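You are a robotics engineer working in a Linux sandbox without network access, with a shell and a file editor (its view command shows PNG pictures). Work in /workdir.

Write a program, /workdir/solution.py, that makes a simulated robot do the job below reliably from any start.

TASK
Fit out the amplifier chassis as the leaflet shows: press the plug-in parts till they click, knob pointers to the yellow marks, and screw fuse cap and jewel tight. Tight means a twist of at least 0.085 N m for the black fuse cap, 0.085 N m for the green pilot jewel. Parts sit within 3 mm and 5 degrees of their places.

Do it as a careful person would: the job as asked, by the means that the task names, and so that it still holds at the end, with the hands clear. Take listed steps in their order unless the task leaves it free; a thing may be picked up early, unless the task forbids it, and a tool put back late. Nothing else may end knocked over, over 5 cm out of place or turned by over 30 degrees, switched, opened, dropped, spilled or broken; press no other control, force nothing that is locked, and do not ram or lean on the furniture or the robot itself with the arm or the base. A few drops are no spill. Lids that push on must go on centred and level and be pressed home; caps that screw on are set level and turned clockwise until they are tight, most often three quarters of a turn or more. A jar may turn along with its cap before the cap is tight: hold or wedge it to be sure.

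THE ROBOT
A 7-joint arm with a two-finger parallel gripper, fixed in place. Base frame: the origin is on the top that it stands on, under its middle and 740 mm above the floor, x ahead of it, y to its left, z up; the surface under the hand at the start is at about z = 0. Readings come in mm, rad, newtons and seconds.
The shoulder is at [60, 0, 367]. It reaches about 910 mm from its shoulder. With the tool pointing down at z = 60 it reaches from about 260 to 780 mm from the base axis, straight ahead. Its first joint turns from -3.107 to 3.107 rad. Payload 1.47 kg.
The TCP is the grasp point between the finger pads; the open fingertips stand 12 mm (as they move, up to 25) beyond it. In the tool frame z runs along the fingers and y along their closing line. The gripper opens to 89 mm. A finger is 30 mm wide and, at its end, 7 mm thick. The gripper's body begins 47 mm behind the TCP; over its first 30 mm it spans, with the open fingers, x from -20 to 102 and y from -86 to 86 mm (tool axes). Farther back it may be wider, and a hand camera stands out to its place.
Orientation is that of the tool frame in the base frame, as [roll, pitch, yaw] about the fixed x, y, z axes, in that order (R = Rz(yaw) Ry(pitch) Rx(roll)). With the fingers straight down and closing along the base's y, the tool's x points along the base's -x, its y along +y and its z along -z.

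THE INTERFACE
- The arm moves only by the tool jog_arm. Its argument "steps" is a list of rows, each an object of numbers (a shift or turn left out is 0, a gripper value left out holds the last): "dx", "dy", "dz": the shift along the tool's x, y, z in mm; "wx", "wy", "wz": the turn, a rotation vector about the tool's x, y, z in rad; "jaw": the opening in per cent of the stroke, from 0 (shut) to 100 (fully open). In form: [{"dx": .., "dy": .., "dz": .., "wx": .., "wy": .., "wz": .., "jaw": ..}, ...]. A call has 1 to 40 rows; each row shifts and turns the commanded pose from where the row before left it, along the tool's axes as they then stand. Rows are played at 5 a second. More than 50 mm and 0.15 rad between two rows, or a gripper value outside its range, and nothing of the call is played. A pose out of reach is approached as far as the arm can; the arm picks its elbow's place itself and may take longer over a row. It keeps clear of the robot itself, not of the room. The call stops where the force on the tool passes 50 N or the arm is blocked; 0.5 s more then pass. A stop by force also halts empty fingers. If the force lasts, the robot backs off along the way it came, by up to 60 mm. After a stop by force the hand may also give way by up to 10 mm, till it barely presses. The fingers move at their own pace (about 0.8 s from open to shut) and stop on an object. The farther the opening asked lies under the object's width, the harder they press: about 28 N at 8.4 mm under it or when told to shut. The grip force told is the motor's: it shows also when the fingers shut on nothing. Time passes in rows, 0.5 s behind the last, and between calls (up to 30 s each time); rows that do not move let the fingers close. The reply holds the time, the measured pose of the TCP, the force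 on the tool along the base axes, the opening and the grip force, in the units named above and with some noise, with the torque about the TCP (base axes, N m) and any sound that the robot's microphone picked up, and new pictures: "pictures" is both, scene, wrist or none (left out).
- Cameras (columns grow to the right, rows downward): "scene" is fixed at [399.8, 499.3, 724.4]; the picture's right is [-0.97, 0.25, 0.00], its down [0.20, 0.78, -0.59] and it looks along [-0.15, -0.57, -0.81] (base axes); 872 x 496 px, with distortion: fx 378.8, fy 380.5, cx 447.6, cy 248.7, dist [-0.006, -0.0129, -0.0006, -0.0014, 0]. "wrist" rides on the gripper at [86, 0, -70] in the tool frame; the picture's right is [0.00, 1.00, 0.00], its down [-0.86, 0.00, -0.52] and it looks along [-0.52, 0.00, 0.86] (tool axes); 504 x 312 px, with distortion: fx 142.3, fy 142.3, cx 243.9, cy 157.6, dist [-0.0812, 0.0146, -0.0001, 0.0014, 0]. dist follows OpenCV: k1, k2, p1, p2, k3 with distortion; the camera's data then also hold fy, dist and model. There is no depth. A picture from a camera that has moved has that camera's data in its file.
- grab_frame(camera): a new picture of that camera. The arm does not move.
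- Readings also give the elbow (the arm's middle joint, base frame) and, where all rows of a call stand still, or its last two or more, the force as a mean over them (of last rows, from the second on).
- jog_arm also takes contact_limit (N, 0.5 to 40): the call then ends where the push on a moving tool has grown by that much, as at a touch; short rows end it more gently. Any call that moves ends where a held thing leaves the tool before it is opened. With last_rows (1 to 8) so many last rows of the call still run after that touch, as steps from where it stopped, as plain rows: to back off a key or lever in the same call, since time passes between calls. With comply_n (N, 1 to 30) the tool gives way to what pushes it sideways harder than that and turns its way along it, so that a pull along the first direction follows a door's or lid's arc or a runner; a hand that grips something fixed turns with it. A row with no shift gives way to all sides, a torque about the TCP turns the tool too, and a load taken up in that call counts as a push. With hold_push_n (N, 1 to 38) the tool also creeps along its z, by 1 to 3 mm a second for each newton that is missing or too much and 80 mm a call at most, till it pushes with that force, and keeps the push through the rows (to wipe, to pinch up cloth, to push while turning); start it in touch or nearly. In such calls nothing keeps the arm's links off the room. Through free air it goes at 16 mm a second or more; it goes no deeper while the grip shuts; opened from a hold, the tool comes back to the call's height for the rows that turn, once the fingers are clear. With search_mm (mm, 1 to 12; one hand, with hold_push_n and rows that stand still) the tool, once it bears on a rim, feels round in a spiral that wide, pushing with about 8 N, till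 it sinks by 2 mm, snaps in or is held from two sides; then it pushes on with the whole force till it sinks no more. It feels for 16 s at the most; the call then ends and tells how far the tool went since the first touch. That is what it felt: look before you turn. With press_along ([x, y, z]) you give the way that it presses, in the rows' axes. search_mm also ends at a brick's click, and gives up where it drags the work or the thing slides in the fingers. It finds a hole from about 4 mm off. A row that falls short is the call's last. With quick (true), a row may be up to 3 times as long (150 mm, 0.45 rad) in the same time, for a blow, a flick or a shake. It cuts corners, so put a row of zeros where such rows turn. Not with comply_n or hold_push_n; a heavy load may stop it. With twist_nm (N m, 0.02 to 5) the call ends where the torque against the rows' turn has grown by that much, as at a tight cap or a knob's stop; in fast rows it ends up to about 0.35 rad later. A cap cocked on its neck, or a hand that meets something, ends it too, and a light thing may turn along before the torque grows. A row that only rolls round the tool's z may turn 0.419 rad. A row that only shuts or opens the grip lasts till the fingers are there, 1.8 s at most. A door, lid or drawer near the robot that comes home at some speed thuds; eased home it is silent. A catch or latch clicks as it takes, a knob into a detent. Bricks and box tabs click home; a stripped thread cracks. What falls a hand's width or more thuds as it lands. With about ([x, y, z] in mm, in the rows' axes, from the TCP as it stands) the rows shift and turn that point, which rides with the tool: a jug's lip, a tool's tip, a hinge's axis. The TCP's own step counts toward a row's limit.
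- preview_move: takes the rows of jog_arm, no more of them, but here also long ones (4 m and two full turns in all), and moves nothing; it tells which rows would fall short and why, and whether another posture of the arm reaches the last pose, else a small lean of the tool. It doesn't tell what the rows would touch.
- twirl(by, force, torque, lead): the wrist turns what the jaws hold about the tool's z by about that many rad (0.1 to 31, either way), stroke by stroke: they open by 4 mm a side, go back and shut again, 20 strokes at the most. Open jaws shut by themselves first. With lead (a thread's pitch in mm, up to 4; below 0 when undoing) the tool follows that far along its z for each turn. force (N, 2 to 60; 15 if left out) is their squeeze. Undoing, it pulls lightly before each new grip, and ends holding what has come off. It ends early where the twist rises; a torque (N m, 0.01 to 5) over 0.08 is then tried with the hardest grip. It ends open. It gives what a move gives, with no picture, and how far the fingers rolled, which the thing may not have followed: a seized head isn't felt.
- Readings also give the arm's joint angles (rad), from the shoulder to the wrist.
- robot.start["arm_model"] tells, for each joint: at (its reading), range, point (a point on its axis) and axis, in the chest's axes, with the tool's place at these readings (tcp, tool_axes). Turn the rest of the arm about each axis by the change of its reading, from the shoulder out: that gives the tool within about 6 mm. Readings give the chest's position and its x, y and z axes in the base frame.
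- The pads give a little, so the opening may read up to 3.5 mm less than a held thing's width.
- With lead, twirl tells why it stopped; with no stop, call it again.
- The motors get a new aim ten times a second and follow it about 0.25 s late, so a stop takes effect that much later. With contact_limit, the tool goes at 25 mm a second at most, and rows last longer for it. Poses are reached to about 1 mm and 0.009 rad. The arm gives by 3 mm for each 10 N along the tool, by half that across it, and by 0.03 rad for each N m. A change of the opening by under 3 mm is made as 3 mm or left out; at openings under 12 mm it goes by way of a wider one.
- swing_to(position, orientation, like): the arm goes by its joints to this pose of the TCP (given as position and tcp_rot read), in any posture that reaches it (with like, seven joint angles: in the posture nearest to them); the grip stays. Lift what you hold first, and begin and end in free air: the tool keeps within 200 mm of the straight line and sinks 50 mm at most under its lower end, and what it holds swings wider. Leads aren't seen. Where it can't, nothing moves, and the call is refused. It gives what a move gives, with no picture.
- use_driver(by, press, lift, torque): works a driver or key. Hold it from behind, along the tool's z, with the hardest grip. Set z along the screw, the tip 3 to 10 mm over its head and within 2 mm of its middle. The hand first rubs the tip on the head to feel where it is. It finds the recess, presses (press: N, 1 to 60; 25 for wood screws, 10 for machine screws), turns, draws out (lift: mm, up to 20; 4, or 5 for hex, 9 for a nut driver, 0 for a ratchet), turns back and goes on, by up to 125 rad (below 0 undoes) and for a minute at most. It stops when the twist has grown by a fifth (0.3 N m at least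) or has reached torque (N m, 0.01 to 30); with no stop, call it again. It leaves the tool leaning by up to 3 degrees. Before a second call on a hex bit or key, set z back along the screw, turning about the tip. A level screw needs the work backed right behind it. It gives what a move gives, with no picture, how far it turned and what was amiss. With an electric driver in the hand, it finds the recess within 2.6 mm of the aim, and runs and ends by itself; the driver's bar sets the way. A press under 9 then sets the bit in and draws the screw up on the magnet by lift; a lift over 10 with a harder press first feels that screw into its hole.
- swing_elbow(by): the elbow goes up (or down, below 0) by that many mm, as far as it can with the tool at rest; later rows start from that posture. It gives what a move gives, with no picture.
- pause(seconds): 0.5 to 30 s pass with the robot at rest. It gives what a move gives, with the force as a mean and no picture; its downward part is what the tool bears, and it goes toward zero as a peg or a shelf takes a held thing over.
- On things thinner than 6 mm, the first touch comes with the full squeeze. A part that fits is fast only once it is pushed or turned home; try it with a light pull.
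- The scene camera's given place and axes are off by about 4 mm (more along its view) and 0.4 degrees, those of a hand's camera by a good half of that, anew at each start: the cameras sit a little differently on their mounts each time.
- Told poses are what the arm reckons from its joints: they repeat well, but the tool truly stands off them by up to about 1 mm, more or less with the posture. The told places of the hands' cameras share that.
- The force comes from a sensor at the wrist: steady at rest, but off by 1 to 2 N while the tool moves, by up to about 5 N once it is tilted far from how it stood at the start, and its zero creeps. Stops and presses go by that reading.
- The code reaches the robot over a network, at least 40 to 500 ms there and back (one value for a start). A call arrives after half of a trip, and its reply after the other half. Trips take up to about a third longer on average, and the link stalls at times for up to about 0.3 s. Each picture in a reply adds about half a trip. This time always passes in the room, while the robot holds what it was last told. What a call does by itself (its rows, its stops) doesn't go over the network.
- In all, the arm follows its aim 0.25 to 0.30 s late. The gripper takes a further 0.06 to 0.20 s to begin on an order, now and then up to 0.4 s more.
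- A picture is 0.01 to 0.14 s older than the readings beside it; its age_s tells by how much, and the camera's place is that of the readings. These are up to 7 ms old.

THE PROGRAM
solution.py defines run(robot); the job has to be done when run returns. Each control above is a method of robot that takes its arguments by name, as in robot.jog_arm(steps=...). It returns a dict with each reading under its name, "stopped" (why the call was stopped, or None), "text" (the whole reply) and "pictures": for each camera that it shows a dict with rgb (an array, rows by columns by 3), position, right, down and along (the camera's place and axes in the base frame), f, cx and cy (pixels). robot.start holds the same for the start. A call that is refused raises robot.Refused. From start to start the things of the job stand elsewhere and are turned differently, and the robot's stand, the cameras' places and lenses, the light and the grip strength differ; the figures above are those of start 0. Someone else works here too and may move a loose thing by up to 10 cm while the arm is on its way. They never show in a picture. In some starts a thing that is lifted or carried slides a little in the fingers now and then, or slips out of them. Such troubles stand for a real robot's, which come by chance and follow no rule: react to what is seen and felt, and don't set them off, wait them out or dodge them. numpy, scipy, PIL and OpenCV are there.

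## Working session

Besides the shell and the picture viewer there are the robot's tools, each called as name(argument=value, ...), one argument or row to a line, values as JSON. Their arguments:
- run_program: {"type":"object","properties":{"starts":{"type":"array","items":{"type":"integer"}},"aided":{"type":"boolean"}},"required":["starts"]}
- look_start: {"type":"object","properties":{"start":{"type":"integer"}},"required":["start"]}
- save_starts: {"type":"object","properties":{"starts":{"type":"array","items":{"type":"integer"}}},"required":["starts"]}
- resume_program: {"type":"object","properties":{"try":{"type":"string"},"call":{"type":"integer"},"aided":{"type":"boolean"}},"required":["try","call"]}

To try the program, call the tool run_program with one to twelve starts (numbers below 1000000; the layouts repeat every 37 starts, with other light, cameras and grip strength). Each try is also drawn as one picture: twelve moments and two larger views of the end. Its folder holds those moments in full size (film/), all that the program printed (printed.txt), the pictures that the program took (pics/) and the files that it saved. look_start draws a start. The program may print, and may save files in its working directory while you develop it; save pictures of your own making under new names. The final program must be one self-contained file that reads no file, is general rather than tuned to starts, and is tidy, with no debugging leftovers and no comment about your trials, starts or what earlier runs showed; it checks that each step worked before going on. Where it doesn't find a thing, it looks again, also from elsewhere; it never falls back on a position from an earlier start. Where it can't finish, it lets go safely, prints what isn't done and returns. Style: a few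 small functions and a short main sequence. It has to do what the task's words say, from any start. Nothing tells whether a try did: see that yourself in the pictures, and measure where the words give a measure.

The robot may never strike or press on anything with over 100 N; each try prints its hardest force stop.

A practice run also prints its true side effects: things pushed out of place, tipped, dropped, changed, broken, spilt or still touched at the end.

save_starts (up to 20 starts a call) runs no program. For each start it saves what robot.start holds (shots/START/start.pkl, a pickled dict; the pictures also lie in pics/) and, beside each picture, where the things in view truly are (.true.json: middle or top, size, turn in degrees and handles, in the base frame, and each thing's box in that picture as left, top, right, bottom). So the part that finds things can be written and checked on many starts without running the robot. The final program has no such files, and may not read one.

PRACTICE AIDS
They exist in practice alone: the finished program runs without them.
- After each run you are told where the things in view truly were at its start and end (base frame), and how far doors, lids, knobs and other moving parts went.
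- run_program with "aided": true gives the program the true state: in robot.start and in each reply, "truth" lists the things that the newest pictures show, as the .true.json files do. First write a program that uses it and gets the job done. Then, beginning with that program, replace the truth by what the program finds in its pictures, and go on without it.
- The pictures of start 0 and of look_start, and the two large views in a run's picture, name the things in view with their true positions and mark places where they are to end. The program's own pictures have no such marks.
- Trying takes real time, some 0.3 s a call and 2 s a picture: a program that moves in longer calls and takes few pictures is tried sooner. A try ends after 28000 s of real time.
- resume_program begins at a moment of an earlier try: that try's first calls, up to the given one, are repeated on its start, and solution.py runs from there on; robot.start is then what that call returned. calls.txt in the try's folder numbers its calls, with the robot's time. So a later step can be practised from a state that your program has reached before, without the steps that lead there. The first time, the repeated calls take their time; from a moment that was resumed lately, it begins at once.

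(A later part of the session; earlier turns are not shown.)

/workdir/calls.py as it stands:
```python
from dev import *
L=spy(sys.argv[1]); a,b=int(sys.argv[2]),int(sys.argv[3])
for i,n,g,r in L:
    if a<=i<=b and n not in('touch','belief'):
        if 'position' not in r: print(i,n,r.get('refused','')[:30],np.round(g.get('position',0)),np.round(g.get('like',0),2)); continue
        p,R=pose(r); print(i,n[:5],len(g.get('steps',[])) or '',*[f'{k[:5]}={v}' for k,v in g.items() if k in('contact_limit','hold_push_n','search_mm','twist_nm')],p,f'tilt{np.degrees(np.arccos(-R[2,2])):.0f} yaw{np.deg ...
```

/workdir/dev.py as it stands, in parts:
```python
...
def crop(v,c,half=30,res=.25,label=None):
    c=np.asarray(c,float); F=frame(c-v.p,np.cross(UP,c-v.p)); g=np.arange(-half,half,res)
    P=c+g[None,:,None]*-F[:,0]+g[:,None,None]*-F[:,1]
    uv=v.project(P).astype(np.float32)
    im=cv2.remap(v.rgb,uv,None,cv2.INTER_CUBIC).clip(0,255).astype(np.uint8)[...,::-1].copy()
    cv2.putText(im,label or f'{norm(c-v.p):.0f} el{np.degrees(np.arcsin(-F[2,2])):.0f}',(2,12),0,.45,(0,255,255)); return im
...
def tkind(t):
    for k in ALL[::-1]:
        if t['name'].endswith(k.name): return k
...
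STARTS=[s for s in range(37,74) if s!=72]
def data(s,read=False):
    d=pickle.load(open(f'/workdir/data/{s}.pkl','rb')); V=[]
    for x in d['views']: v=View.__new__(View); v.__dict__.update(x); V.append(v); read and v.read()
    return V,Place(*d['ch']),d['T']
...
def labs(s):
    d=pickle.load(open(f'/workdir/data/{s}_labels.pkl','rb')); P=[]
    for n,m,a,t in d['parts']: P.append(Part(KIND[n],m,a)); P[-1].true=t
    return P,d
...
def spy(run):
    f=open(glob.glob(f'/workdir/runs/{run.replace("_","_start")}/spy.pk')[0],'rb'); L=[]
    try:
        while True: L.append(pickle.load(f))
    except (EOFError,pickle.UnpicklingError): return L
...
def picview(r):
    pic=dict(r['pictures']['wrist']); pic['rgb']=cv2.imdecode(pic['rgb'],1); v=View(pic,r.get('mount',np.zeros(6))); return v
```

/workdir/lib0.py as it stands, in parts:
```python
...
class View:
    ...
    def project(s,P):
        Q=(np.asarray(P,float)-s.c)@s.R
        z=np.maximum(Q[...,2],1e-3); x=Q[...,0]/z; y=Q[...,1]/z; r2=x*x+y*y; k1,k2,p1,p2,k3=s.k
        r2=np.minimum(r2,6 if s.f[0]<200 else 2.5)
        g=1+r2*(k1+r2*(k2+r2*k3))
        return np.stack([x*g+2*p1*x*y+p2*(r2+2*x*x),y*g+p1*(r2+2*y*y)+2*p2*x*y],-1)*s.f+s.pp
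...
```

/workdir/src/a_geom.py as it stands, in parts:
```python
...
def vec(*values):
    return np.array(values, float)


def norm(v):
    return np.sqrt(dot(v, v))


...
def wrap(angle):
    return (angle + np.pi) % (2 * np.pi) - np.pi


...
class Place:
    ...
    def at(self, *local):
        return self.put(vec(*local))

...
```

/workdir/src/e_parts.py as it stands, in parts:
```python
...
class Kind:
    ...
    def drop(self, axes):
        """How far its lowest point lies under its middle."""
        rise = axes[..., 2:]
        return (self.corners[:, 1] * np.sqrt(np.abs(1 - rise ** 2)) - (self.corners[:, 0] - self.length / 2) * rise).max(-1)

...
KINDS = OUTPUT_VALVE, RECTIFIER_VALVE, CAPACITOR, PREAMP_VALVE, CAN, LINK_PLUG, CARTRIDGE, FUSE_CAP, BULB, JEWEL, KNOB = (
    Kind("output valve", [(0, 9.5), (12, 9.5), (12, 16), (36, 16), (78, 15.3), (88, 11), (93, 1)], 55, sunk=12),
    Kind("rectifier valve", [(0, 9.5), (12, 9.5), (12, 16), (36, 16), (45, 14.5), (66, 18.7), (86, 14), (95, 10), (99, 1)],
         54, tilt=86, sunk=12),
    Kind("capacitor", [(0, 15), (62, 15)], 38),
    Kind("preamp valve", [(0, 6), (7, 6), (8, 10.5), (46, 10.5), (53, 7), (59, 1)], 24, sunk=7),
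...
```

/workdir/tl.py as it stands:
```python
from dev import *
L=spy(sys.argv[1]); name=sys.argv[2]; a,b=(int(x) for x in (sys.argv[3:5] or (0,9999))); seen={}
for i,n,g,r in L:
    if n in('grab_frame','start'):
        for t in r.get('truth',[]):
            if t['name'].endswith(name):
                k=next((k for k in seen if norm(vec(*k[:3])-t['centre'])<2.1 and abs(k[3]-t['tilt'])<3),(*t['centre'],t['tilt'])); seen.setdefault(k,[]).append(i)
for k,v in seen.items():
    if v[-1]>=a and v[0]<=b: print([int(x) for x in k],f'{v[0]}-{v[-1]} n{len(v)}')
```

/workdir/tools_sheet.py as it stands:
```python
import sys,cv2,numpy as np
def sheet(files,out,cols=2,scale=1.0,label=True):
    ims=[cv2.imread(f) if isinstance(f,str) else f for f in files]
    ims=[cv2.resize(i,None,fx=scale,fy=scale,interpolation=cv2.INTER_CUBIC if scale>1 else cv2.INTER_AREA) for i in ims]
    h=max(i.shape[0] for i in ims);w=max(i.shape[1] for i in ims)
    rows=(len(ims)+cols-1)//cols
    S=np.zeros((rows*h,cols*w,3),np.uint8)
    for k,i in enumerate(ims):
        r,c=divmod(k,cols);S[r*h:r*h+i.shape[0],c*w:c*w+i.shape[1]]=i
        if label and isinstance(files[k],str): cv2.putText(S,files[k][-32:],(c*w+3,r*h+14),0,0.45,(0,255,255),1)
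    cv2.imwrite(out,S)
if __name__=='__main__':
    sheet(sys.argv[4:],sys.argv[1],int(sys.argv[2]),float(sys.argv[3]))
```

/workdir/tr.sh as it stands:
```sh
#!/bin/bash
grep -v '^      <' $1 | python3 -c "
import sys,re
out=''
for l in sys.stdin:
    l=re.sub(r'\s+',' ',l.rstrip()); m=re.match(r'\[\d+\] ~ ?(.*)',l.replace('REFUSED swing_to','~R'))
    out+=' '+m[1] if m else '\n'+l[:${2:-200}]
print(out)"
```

```bash
cd /workdir; export OMP_NUM_THREADS=1 OPENBLAS_NUM_THREADS=1; python3 - <<'E'
from dev import *
from collections import Counter
C=Counter(); D={}
for s in STARTS:
    V,ch,T=data(s); P,d=labs(s)
    for p in P:
        z=p.at(0)[2] if p.axis[2]>.9 else p.middle[2]-p.kind.drop(p.axis)
        ctx=('up' if p.axis[2]>.9 else 'down' if p.axis[2]<-.9 else 'lie' if abs(p.axis[2])<.2 else 'lean')+('_table' if z<3 else '_hole' if z<15 else '_block')
        C[p.kind.name,ctx]+=1
        t=[t for t in T if tkind(t) is p.kind and norm(vec(*t['centre'])-p.middle)<4]
        if t and abs(p.axis[2])<.9: D.setdefault(p.kind.name,[]).append(int(np.degrees(wrap(np.arctan2(p.axis[1],p.axis[0])-np.radians(t[0]['yaw'])))))
for k in KINDS: print(k.name,{c:n for (a,c),n in C.items() if a==k.name})
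for k,v in D.items(): print(k,v[:40])
E
cat relabel.py | head -40
```

```text
output valve {'up_hole': 67, 'lie_table': 5}
rectifier valve {'lie_table': 31, 'up_hole': 5}
capacitor {'up_block': 40, 'up_table': 29, 'lie_table': 1, 'lean_hole': 2}
preamp valve {'lie_table': 46, 'up_hole': 61, 'lean_table': 1}
screening can {'lie_table': 40, 'lie_block': 28, 'up_block': 37, 'lean_table': 3}
link plug {'up_hole': 36}
fuse {'up_hole': 36}
fuse cap {'lie_table': 21, 'lie_block': 14, 'down_table': 1}
pilot bulb {'up_hole': 36}
jewel {'up_block': 36}
knob {'up_block': 77, 'down_table': 7, 'lie_table': 14, 'up_table': 46}
rectifier valve [96, -111, -112, 110, 111, 110, 111, -111, -111, -105, 111, -95, -112, -112, 110, -111, -111, 112, 179, -112, 112, 111, 112, -112, -110, -112, 111, -112, 111, -130, -110]
preamp valve [90, 89, 0, 1, 0, -2, 1, 0, 89, -1, 1, 1, 89, -1, 2, 1, 90, 85, 0, -2, -3, 85, 0, 0, -1, 0, 89, 0, 2, 0, 87, 0, -90, 0, 0, -81, 0, 1, 0, -1]
screening can [91, -90, 88, 91, 93, 90, 24, -90, -38, 89, 89, 92, -90, 91, 61, 88, -92, 93, -91, -93, 90, 92, -89, 88, -90, 90, -89, 92, 87, -88, 89, 89, -89, 93, 90, -91, -51, 91, 92, -90]
knob [108, 64, 111, -112, 92, -70, 86, 90, 88, 80]
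output valve [0, 0, 0, 2, 2]
capacitor [90, 143, 66]
from dev import *
def refine(S,p,k):
    w=S.says(p.middle[None]); tilt,az=np.arccos(np.clip(p.axis[2],-1,1)),np.arctan2(p.axis[1],p.axis[0]); free=p.true!=True; flat=abs(p.axis[2])>.999
    if flat and not free: return
    def pose(x): return x[...,:3]*(1,1,0)+p.middle*UP,axis_of(x)
    x,sc=climb(lambda x:S.support(k,*pose(x),w,500)[0],vec([*p.middle[:2],tilt,az]),vec(1.5*free,1.5*free,0,.08*(not flat)),10,24)
    m,a=pose(x[0]); d,da=norm(m-p.middle),np.degrees(angle_between(a,p.axis)); p.middle,p.axis=m,a
    return d,da
if __name__=='__main__':
  for s in (STARTS[int(sys.argv[1])::2] if len(sys.argv)==2 else map(int,sys.argv[2:])):
    V,ch,T=data(s,True); P,d=labs(s); b=Bench(V[1:],ch); out=[]; S0=Search(V[2:],b)
    for i,p in enumerate(P):
        S0.struck[p.kind]=[r.copy() for r in S0.rooms]
        for x in P:
            if x is not p and x.kind is p.kind: S0.strike(x)
        r=refine(S0,p,p.kind); S0.rate(p)
        if r and (r[0]>2 or r[1]>6) or p.vote<.6 and p.kind is not CARTRIDGE or p.true=='unsure': out.append(f'{i}{p.kind.name[:6]} {np.round(r) if r else ""} v{p.vote:.1f} {p.true}')
        if p.true=='unsure' and abs(p.vote)>.7: p.axis=p.axis*(-1,-1,1) if p.vote<0 else p.axis; p.true=p.kind is not FUSE_CAP
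    if out: print(s,*out,sep=' | ')
    save_labs(s,P,d)
```

```bash
cd /workdir; export OMP_NUM_THREADS=1 OPENBLAS_NUM_THREADS=1; tr() { ./tr.sh runs/031_start$1/trace.txt 200 | sed 's/ R\b//g; s/ v[0-9.-]*>/>/g' | awk -v a=$2 -v b=$3 '{n=substr($1,2)+0} n>=a&&n<=b' | cut -c1-${4:-330}; }; for s in 77 78; do grep -n "left the tool" runs/031_start$s/trace.txt | grep '##' | cut -c1-160; done; tr 78 690 1010 420; python3 tl.py 031_78 'link plug'; python3 tl.py 031_78 'jewel'; python3 tl.py 031_77 'jewel';
```

```text
331:[1144] ##  stopped in row 4: the held thing left the tool; the commanded pose is now the measured one [ 236.3 -123.5  113.8]
296:[1017] ## thud the held thing left the tool; the commanded pose is now the measured one [175.8 444.4 232. ]
372:[1288] ##  stopped in row 4: the held thing left the tool; the commanded pose is now the measured one [200.4 195.3 114.1]
391:[1449] ## thud stopped in row 6: the held thing left the tool; the commanded pose is now the measured one [257.8 645.3 235.4]
393:[1450] ##  stopped in row 1: the held thing left the tool; the commanded pose is now the measured one [257.7 645.3 235.3]
[700] survey [269.215, 279.236, 4.715] [0.92, 0.96, 0.39] 9
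[707] examine <screening can [ 80.3 477.8 32. ] up s0.09>
[707] take <screening can [ 80.3 477.8 32. ] up s0.09> (lean -0 w28.8 o41 s0.0 h40 r1.4) [ 80.3 477.8 64.7] tilt0 insert sh0.0 T2.9 -0.3/8 press T2.1 1.8/7 1.6/13 snap 0.4/19
[736] fit [link plug (152, -10)]
[743] examine <link plug [257.6 25.2 23.5] up s0.73>
[743] take <link plug [257.6 25.2 23.5] up s0.73> (lean -0 w24.0 o36 s0.0 h13 r1.4) [257.6 25.2 48.9] tilt0 insert sh0.0 T8.6 search 3 [ 1.5 0.2 -0.4] T8.4 search 3 [ 3.5 -2.7 -1.7] T7.7 search 3 [ 5. 0.7 -1.5] 0.0/15(d1.9) -0.1/24(d2.4) -0.3/24(d2.8) T7.9 search 3 [ 9.3 -2.2 -3. ] -0.3/7 -0.4/14 -0.4/23 -0.5/26 T5.8 0.0/8 0.0/17 -1.5/18 -1.5/26
[786] !! insert the link plug doesn't enter its socket
[790] put <link plug [257.6 25.2 23.5] up s0.73> (lean -0 w24.0 o36 s0.0 h13 r1.4) [257.6 25.2 48.9] tilt0 T4.0
[804] examine <link plug [256.8 20.8 29.1] [0.22, 0.66, 0.72] s0.67>
[804] take <link plug [256.8 20.8 29.1] [0.22, 0.66, 0.72] s0.67> (lean -25 w24.0 o36 s-2.5 h12 r0.9) [258.8 26.9 54.4] tilt19
[814] put <link plug [ 240.4 -220.8 12.5] up s1.00> (lean -25 w24.0 o36 s-2.5 h12 r0.9) [ 229.1 -227.3 35.1] tilt25 T-3.1
[827] examine <link plug [ 242.2 -222.1 12.5] up s0.78>
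[827] take <link plug [ 242.2 -222.1 12.5] up s0.78> (lean -0 w24.0 o36 s0.0 h13 r1.4) [ 242.2 -222.1 37.9] tilt0 insert sh0.8 T7.7 search 3 [ 0.1 1.6 -0.3] T8.7 search 3 [3.6 5. 0.2] T7.7 search 3 [-0.3 -1.7 -0.3] T8.3 search 3 [-3.1 1.6 0.7] T8.4 search 3 [ 1.8 -0.3 -0.4]
[864] !! insert the link plug doesn't enter its socket
[867] put <link plug [ 242.2 -222.1 12.5] up s0.78> (lean -0 w24.0 o36 s0.0 h13 r1.4) [ 242.2 -222.1 37.9] tilt0 T2.8
[893] examine <link plug [ 237.5 -227.9 12.5] up s0.78>
[893] take <link plug [ 237.5 -227.9 12.5] up s0.78> (lean -0 w24.0 o36 s0.0 h13 r1.4) [ 237.5 -227.9 37.9] tilt0 insert sh0.0 T7.7 search 3 [-8.8 -2.7 -0.2] T8.2 search 3 [-2.6 -2.2 -0.3] T7.2 search 3 [-4.4 1.5 0. ] T7.7 search 3 [-2.5 -5.5 -1.2] T8.1 search 3 [-0.7 2.6 -1.9] 0.0/8 0.1/16 0.0/24 -0.6/27(d1.5)
[935] !! insert the link plug doesn't enter its socket
[939] put <link plug [ 237.5 -227.9 12.5] up s0.78> (lean -0 w24.0 o36 s0.0 h13 r1.4) [ 237.5 -227.9 37.9] tilt0 T0.7 retreat
[998] survey [269.189, 279.376, 4.714] [0.92, 0.96, 0.48] 9
[1005] examine <link plug [ 227.3 -231.8 12. ] [0.81, -0.58, 0.0] s0.69>
[1005] take <link plug [ 227.3 -231.8 12. ] [0.81, -0.58, 0.0] s0.69> (lean -25 w24.0 o36 s-5.0 h10 r1.3) [ 243.7 -243.6 27.5] tilt65
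```

```bash
cd /workdir; export OMP_NUM_THREADS=1 OPENBLAS_NUM_THREADS=1; cat > shots.py <<'E'
from dev import *
# shots.py RUN A B x y z [half] : crops round a point in all pictures of a span
L=spy(sys.argv[1]); a,b=int(sys.argv[2]),int(sys.argv[3]); c=vec(*map(float,sys.argv[4:7])); h=float(sys.argv[7]) if len(sys.argv)>7 else 40; ims=[]
for i,n,g,r in L:
    if n=='grab_frame' and a<=i<=b:
        pic=dict(r['pictures']['wrist'])
        if norm(c-pic['position'])>330: continue
        v=picview(r); px=v.project(c)
        if (px>5).all() and (px<v.size-5).all() and (c-v.p)@v.R[:,2]>0: ims.append(crop(v,c,h,h/100,f'{i} {r["why"][0][:8]} {norm(c-v.p):.0f}'))
ims=[ims[int(k)] for k in np.linspace(0,len(ims)-1,min(len(ims),14))]
tile(ims,'v/a.png',7)
E
python3 shots.py 031_78 744 940 259 127 75 45; python3 calls.py 031_78 744 786 | cut -c1-150
```

```text
744 jog_a 1 [262.2 -10.2 158. ] tilt26 yaw-91 F [2.1, 0.2, -2.0] op 35.6  
745 swing  [258.   25.4 235.1] tilt0 yaw-94 F [0.2, -0.8, 0.0] op 35.6   [ 1.79 -1.09 -1.06  2.74  2.22 -1.31 -0.07] 
746 jog_a 6 [257.5  24.6  91.2] tilt0 yaw-94 F [0.2, -0.7, 0.1] op 35.6  
747 grab_frame  0 0
748 jog_a 6 conta=5 [257.7  24.5  66.8] tilt0 yaw-94 F [0.3, -0.8, 0.1] op 35.6  
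749 jog_a 9 conta=5 [258.5  25.8  48.7] tilt0 yaw-94 F [0.6, -0.8, 0.0] op 35.6  
750 jog_a 1 [258.5  25.8  48.8] tilt0 yaw-94 F [0.5, -0.8, 0.1] op 23.7  
751 jog_a 9 [258.   25.5  90.9] tilt0 yaw-94 F [0.4, -0.8, -0.2] op 23.7  
752 jog_a 6 [257.2  25.7 235.4] tilt0 yaw-94 F [0.3, -0.7, 0.0] op 23.7  
753 swing  [260.2 127.3 234.9] tilt0 yaw-30 F [0.1, -0.4, -0.1] op 23.7   [ 2.16 -0.73 -1.17  2.56  2.37 -1.06 -1.07] 
754 jog_a 5 [259.1 127.5 133.2] tilt0 yaw-30 F [0.5, -0.7, 0.1] op 23.7  
755 grab_frame  0 0
756 jog_a 2 [259.4 126.4 131.9] tilt0 yaw-30 F [0.3, -0.5, -0.1] op 23.7  
757 jog_a 31 conta=2.5 [259.9 127.7  99. ] tilt0 yaw-30 F [0.1, 0.2, 0.2] op 23.7 stopped in row 24: the force on the tool changed by as much  
758 jog_a 8 searc=3 hold_=11 [261.4 127.8  97.8] tilt1 yaw-30 F [-0.4, -0.7, 2.0] op 23.1 stopped in row 8: it sank and bears again, or is held from t
759 jog_a 4 [261.7 127.6 112.2] tilt0 yaw-30 F [0.5, -0.7, 0.2] op 23.1  
760 jog_a 2 [258.  129.5 112.1] tilt0 yaw-30 F [0.5, -0.4, 0.0] op 23.1  
761 jog_a 18 conta=2.5 [258.2 130.1  98.8] tilt0 yaw-30 F [0.8, -0.4, 0.3] op 23.1 stopped in row 12: the force on the tool changed by as much  
762 jog_a 8 searc=3 hold_=11 [261.8 127.6  97.3] tilt1 yaw-30 F [2.4, -1.5, 1.6] op 23.1 stopped in row 8: it sank and bears again, or is held from t 
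763 jog_a 4 [261.5 127.7 111.5] tilt0 yaw-30 F [0.4, -0.6, -0.2] op 23.1  
764 jog_a 2 [260.5 125.2 112.4] tilt0 yaw-30 F [0.3, -0.9, -0.4] op 23.1  
765 jog_a 18 conta=2.5 [261.4 126.7  98.1] tilt1 yaw-30 F [1.3, 1.9, 1.0] op 23.1 stopped in row 13: the force on the tool changed by as much  
766 jog_a 8 searc=3 hold_=11 [266.3 127.2  95.7] tilt4 yaw-29 F [-1.4, -5.6, 8.0] op 23.1  
767 jog_a 3 [265.3 125.6  95.7] tilt2 yaw-30 F [-0.9, -5.0, 14.7] op 23.1  
768 jog_a 3 [265.3 125.   95.6] tilt1 yaw-30 F [-0.8, -3.3, 24.1] op 23.1  
769 jog_a 3 [265.1 124.7  95.4] tilt0 yaw-30 F [-1.1, -4.2, 24.6] op 23.1  
770 jog_a 3 [265.2 124.5  95.8] tilt0 yaw-30 F [-0.2, 1.4, 1.9] op 23.1  
771 jog_a 4 [265.1 123.4 111.7] tilt0 yaw-30 F [0.2, -0.6, 0.1] op 23.1  
772 jog_a 2 [257.2 125.7 111.7] tilt0 yaw-30 F [0.3, -0.9, 0.4] op 23.1  
773 jog_a 17 conta=2.5 [257.5 126.3  98.3] tilt0 yaw-30 F [0.5, -0.8, 0.5] op 23.1 stopped in row 11: the force on the tool changed by as much  
774 jog_a 8 searc=3 hold_=11 [266.6 124.6  95.2] tilt1 yaw-32 F [0.7, -1.7, 2.3] op 23.7 stopped in row 8: it sank and bears again, or is held from t 
775 jog_a 3 [266.6 124.2  94.9] tilt0 yaw-31 F [1.5, -1.8, 6.7] op 23.7  
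776 jog_a 3 [266.7 123.6  94.8] tilt0 yaw-30 F [0.0, -1.1, 13.6] op 23.7  
777 jog_a 3 [266.6 123.8  94.8] tilt0 yaw-30 F [1.2, -3.7, 23.2] op 23.7  
778 jog_a 3 [266.7 123.7  94.7] tilt0 yaw-30 F [-0.5, -0.4, 26.4] op 23.7  
779 jog_a 3 [267.1 123.7  95.8] tilt0 yaw-30 F [0.7, -0.8, -0.1] op 23.7  
780 jog_a 4 [266.9 122.9 112.1] tilt0 yaw-30 F [0.3, -0.9, 0.2] op 23.7  
781 jog_a 2 [262.3 128.7 111.8] tilt0 yaw-30 F [0.4, -0.9, 0.2] op 23.7  
782 jog_a 17 conta=2.5 [261.8 128.3  96.2] tilt0 yaw-30 F [0.2, -0.7, 0.1] op 23.7 stopped in row 12: the force on the tool changed by as much  
783 jog_a 3 [261.8 128.3  96.2] tilt0 yaw-30 F [-0.4, -1.7, 7.6] op 23.7  
784 jog_a 3 [261.7 128.3  96.2] tilt0 yaw-30 F [1.9, -2.8, 16.9] op 23.7  
785 jog_a 3 [262.5 127.1  94.7] tilt0 yaw-30 F [1.6, -1.7, 18.2] op 23.7  
786 jog_a 3 [262.4 127.   94.7] tilt0 yaw-30 F [2.4, -2.7, 26.5] op 23.7  
```

View /workdir/v/a.png

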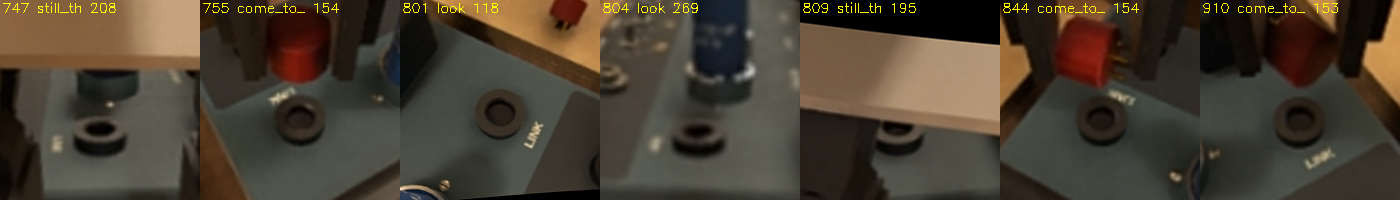

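```bash
cd /workdir; ls; ls -la data | head -30; du -sh data runs; df -h . | tail -1; free -m; nproc; wc -l src/*.py
```

```text
__pycache__
aim.py
base0.py
calls.py
cam0.py
cfg.py
data
dev.py
ed.py
endnet.py
ends.py
ev0.py
ev1.py
ev2.py
ev3.py
exp1.py
exp10.py
exp11.py
exp12.py
exp2.py
exp3.py
exp4.py
exp5.py
exp6.py
exp7.py
exp8.py
exp9.py
explib.py
fix1.py
fix2.py
kin0.py
kin1.py
label.py
learn.py
lib0.py
m1.py
m2.py
m3.py
m4.py
m5.py
m6.py
mk.sh
moved.py
net.py
old
pack.py
paint.py
pics
pl1.py
pl2.py
pl3.py
pl4.py
pl5.py
pl6.py
pl7.py
prep.py
relabel.py
runs
shots
shots.py
solution.py
spy.py
src
start0
t1.py
t10.py
t11.py
t12.py
t13.py
t2.py
t3.py
t4.py
t5.py
t6.py
t7.py
t8.py
t9.py
tl.py
tools_dump.py
tools_sheet.py
tr.sh
v
total 2195920
drwxr-xr-x  2 agent agent     4096 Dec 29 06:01 .
drwxr-xr-x 11 agent agent     4096 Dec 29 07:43 ..
-rw-r--r--  1 agent agent 30264393 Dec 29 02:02 37.pkl
-rw-r--r--  1 agent agent  4560139 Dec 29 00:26 37_bench.pk
-rw-r--r--  1 agent agent  1956618 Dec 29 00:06 37_ends.pk
-rw-r--r--  1 agent agent     2754 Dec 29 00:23 37_labels.pkl
-rw-r--r--  1 agent agent 28933760 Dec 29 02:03 37_xy.npy
-rw-r--r--  1 agent agent 24597482 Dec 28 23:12 38.pkl
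-rw-r--r--  1 agent agent  4559083 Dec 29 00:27 38_bench.pk
-rw-r--r--  1 agent agent  1590560 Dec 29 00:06 38_ends.pk
-rw-r--r--  1 agent agent     2754 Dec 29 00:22 38_labels.pkl
-rw-r--r--  1 agent agent 23272832 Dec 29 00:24 38_xy.npy
-rw-r--r--  1 agent agent 29005117 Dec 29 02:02 39.pkl
-rw-r--r--  1 agent agent  4561707 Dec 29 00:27 39_bench.pk
-rw-r--r--  1 agent agent  2026981 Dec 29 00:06 39_ends.pk
-rw-r--r--  1 agent agent     2754 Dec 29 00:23 39_labels.pkl
-rw-r--r--  1 agent agent 27675776 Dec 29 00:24 39_xy.npy
-rw-r--r--  1 agent agent 27745841 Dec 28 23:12 40.pkl
-rw-r--r--  1 agent agent  4559403 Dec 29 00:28 40_bench.pk
-rw-r--r--  1 agent agent  1822784 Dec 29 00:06 40_ends.pk
-rw-r--r--  1 agent agent     2754 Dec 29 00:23 40_labels.pkl
-rw-r--r--  1 agent agent 26417792 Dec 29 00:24 40_xy.npy
-rw-r--r--  1 agent agent 26486396 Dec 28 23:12 41.pkl
-rw-r--r--  1 agent agent  4561547 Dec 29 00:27 41_bench.pk
-rw-r--r--  1 agent agent  1506155 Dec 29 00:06 41_ends.pk
-rw-r--r--  1 agent agent     2754 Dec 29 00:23 41_labels.pkl
-rw-r--r--  1 agent agent 25159808 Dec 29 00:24 41_xy.npy
-rw-r--r--  1 agent agent 29004948 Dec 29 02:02 42.pkl
-rw-r--r--  1 agent agent  4562795 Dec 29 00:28 42_bench.pk
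2.1G	data
3.6G	runs
/dev/vda        252G  7.4G   74G  10% /
               total        used        free      shared  buff/cache   available
Mem:            3984         322        2727          13        1185        3662
Swap:              0           0           0
2
   156 src/a_geom.py
   259 src/b_arm.py
   112 src/c_view.py
    83 src/d_chassis.py
    70 src/e_parts.py
   102 src/f_bench.py
   146 src/g_sight.py
   221 src/h_plan.py
   167 src/i_shop.py
   339 src/j_job.py
   194 src/z_weights.py
  1849 total
```

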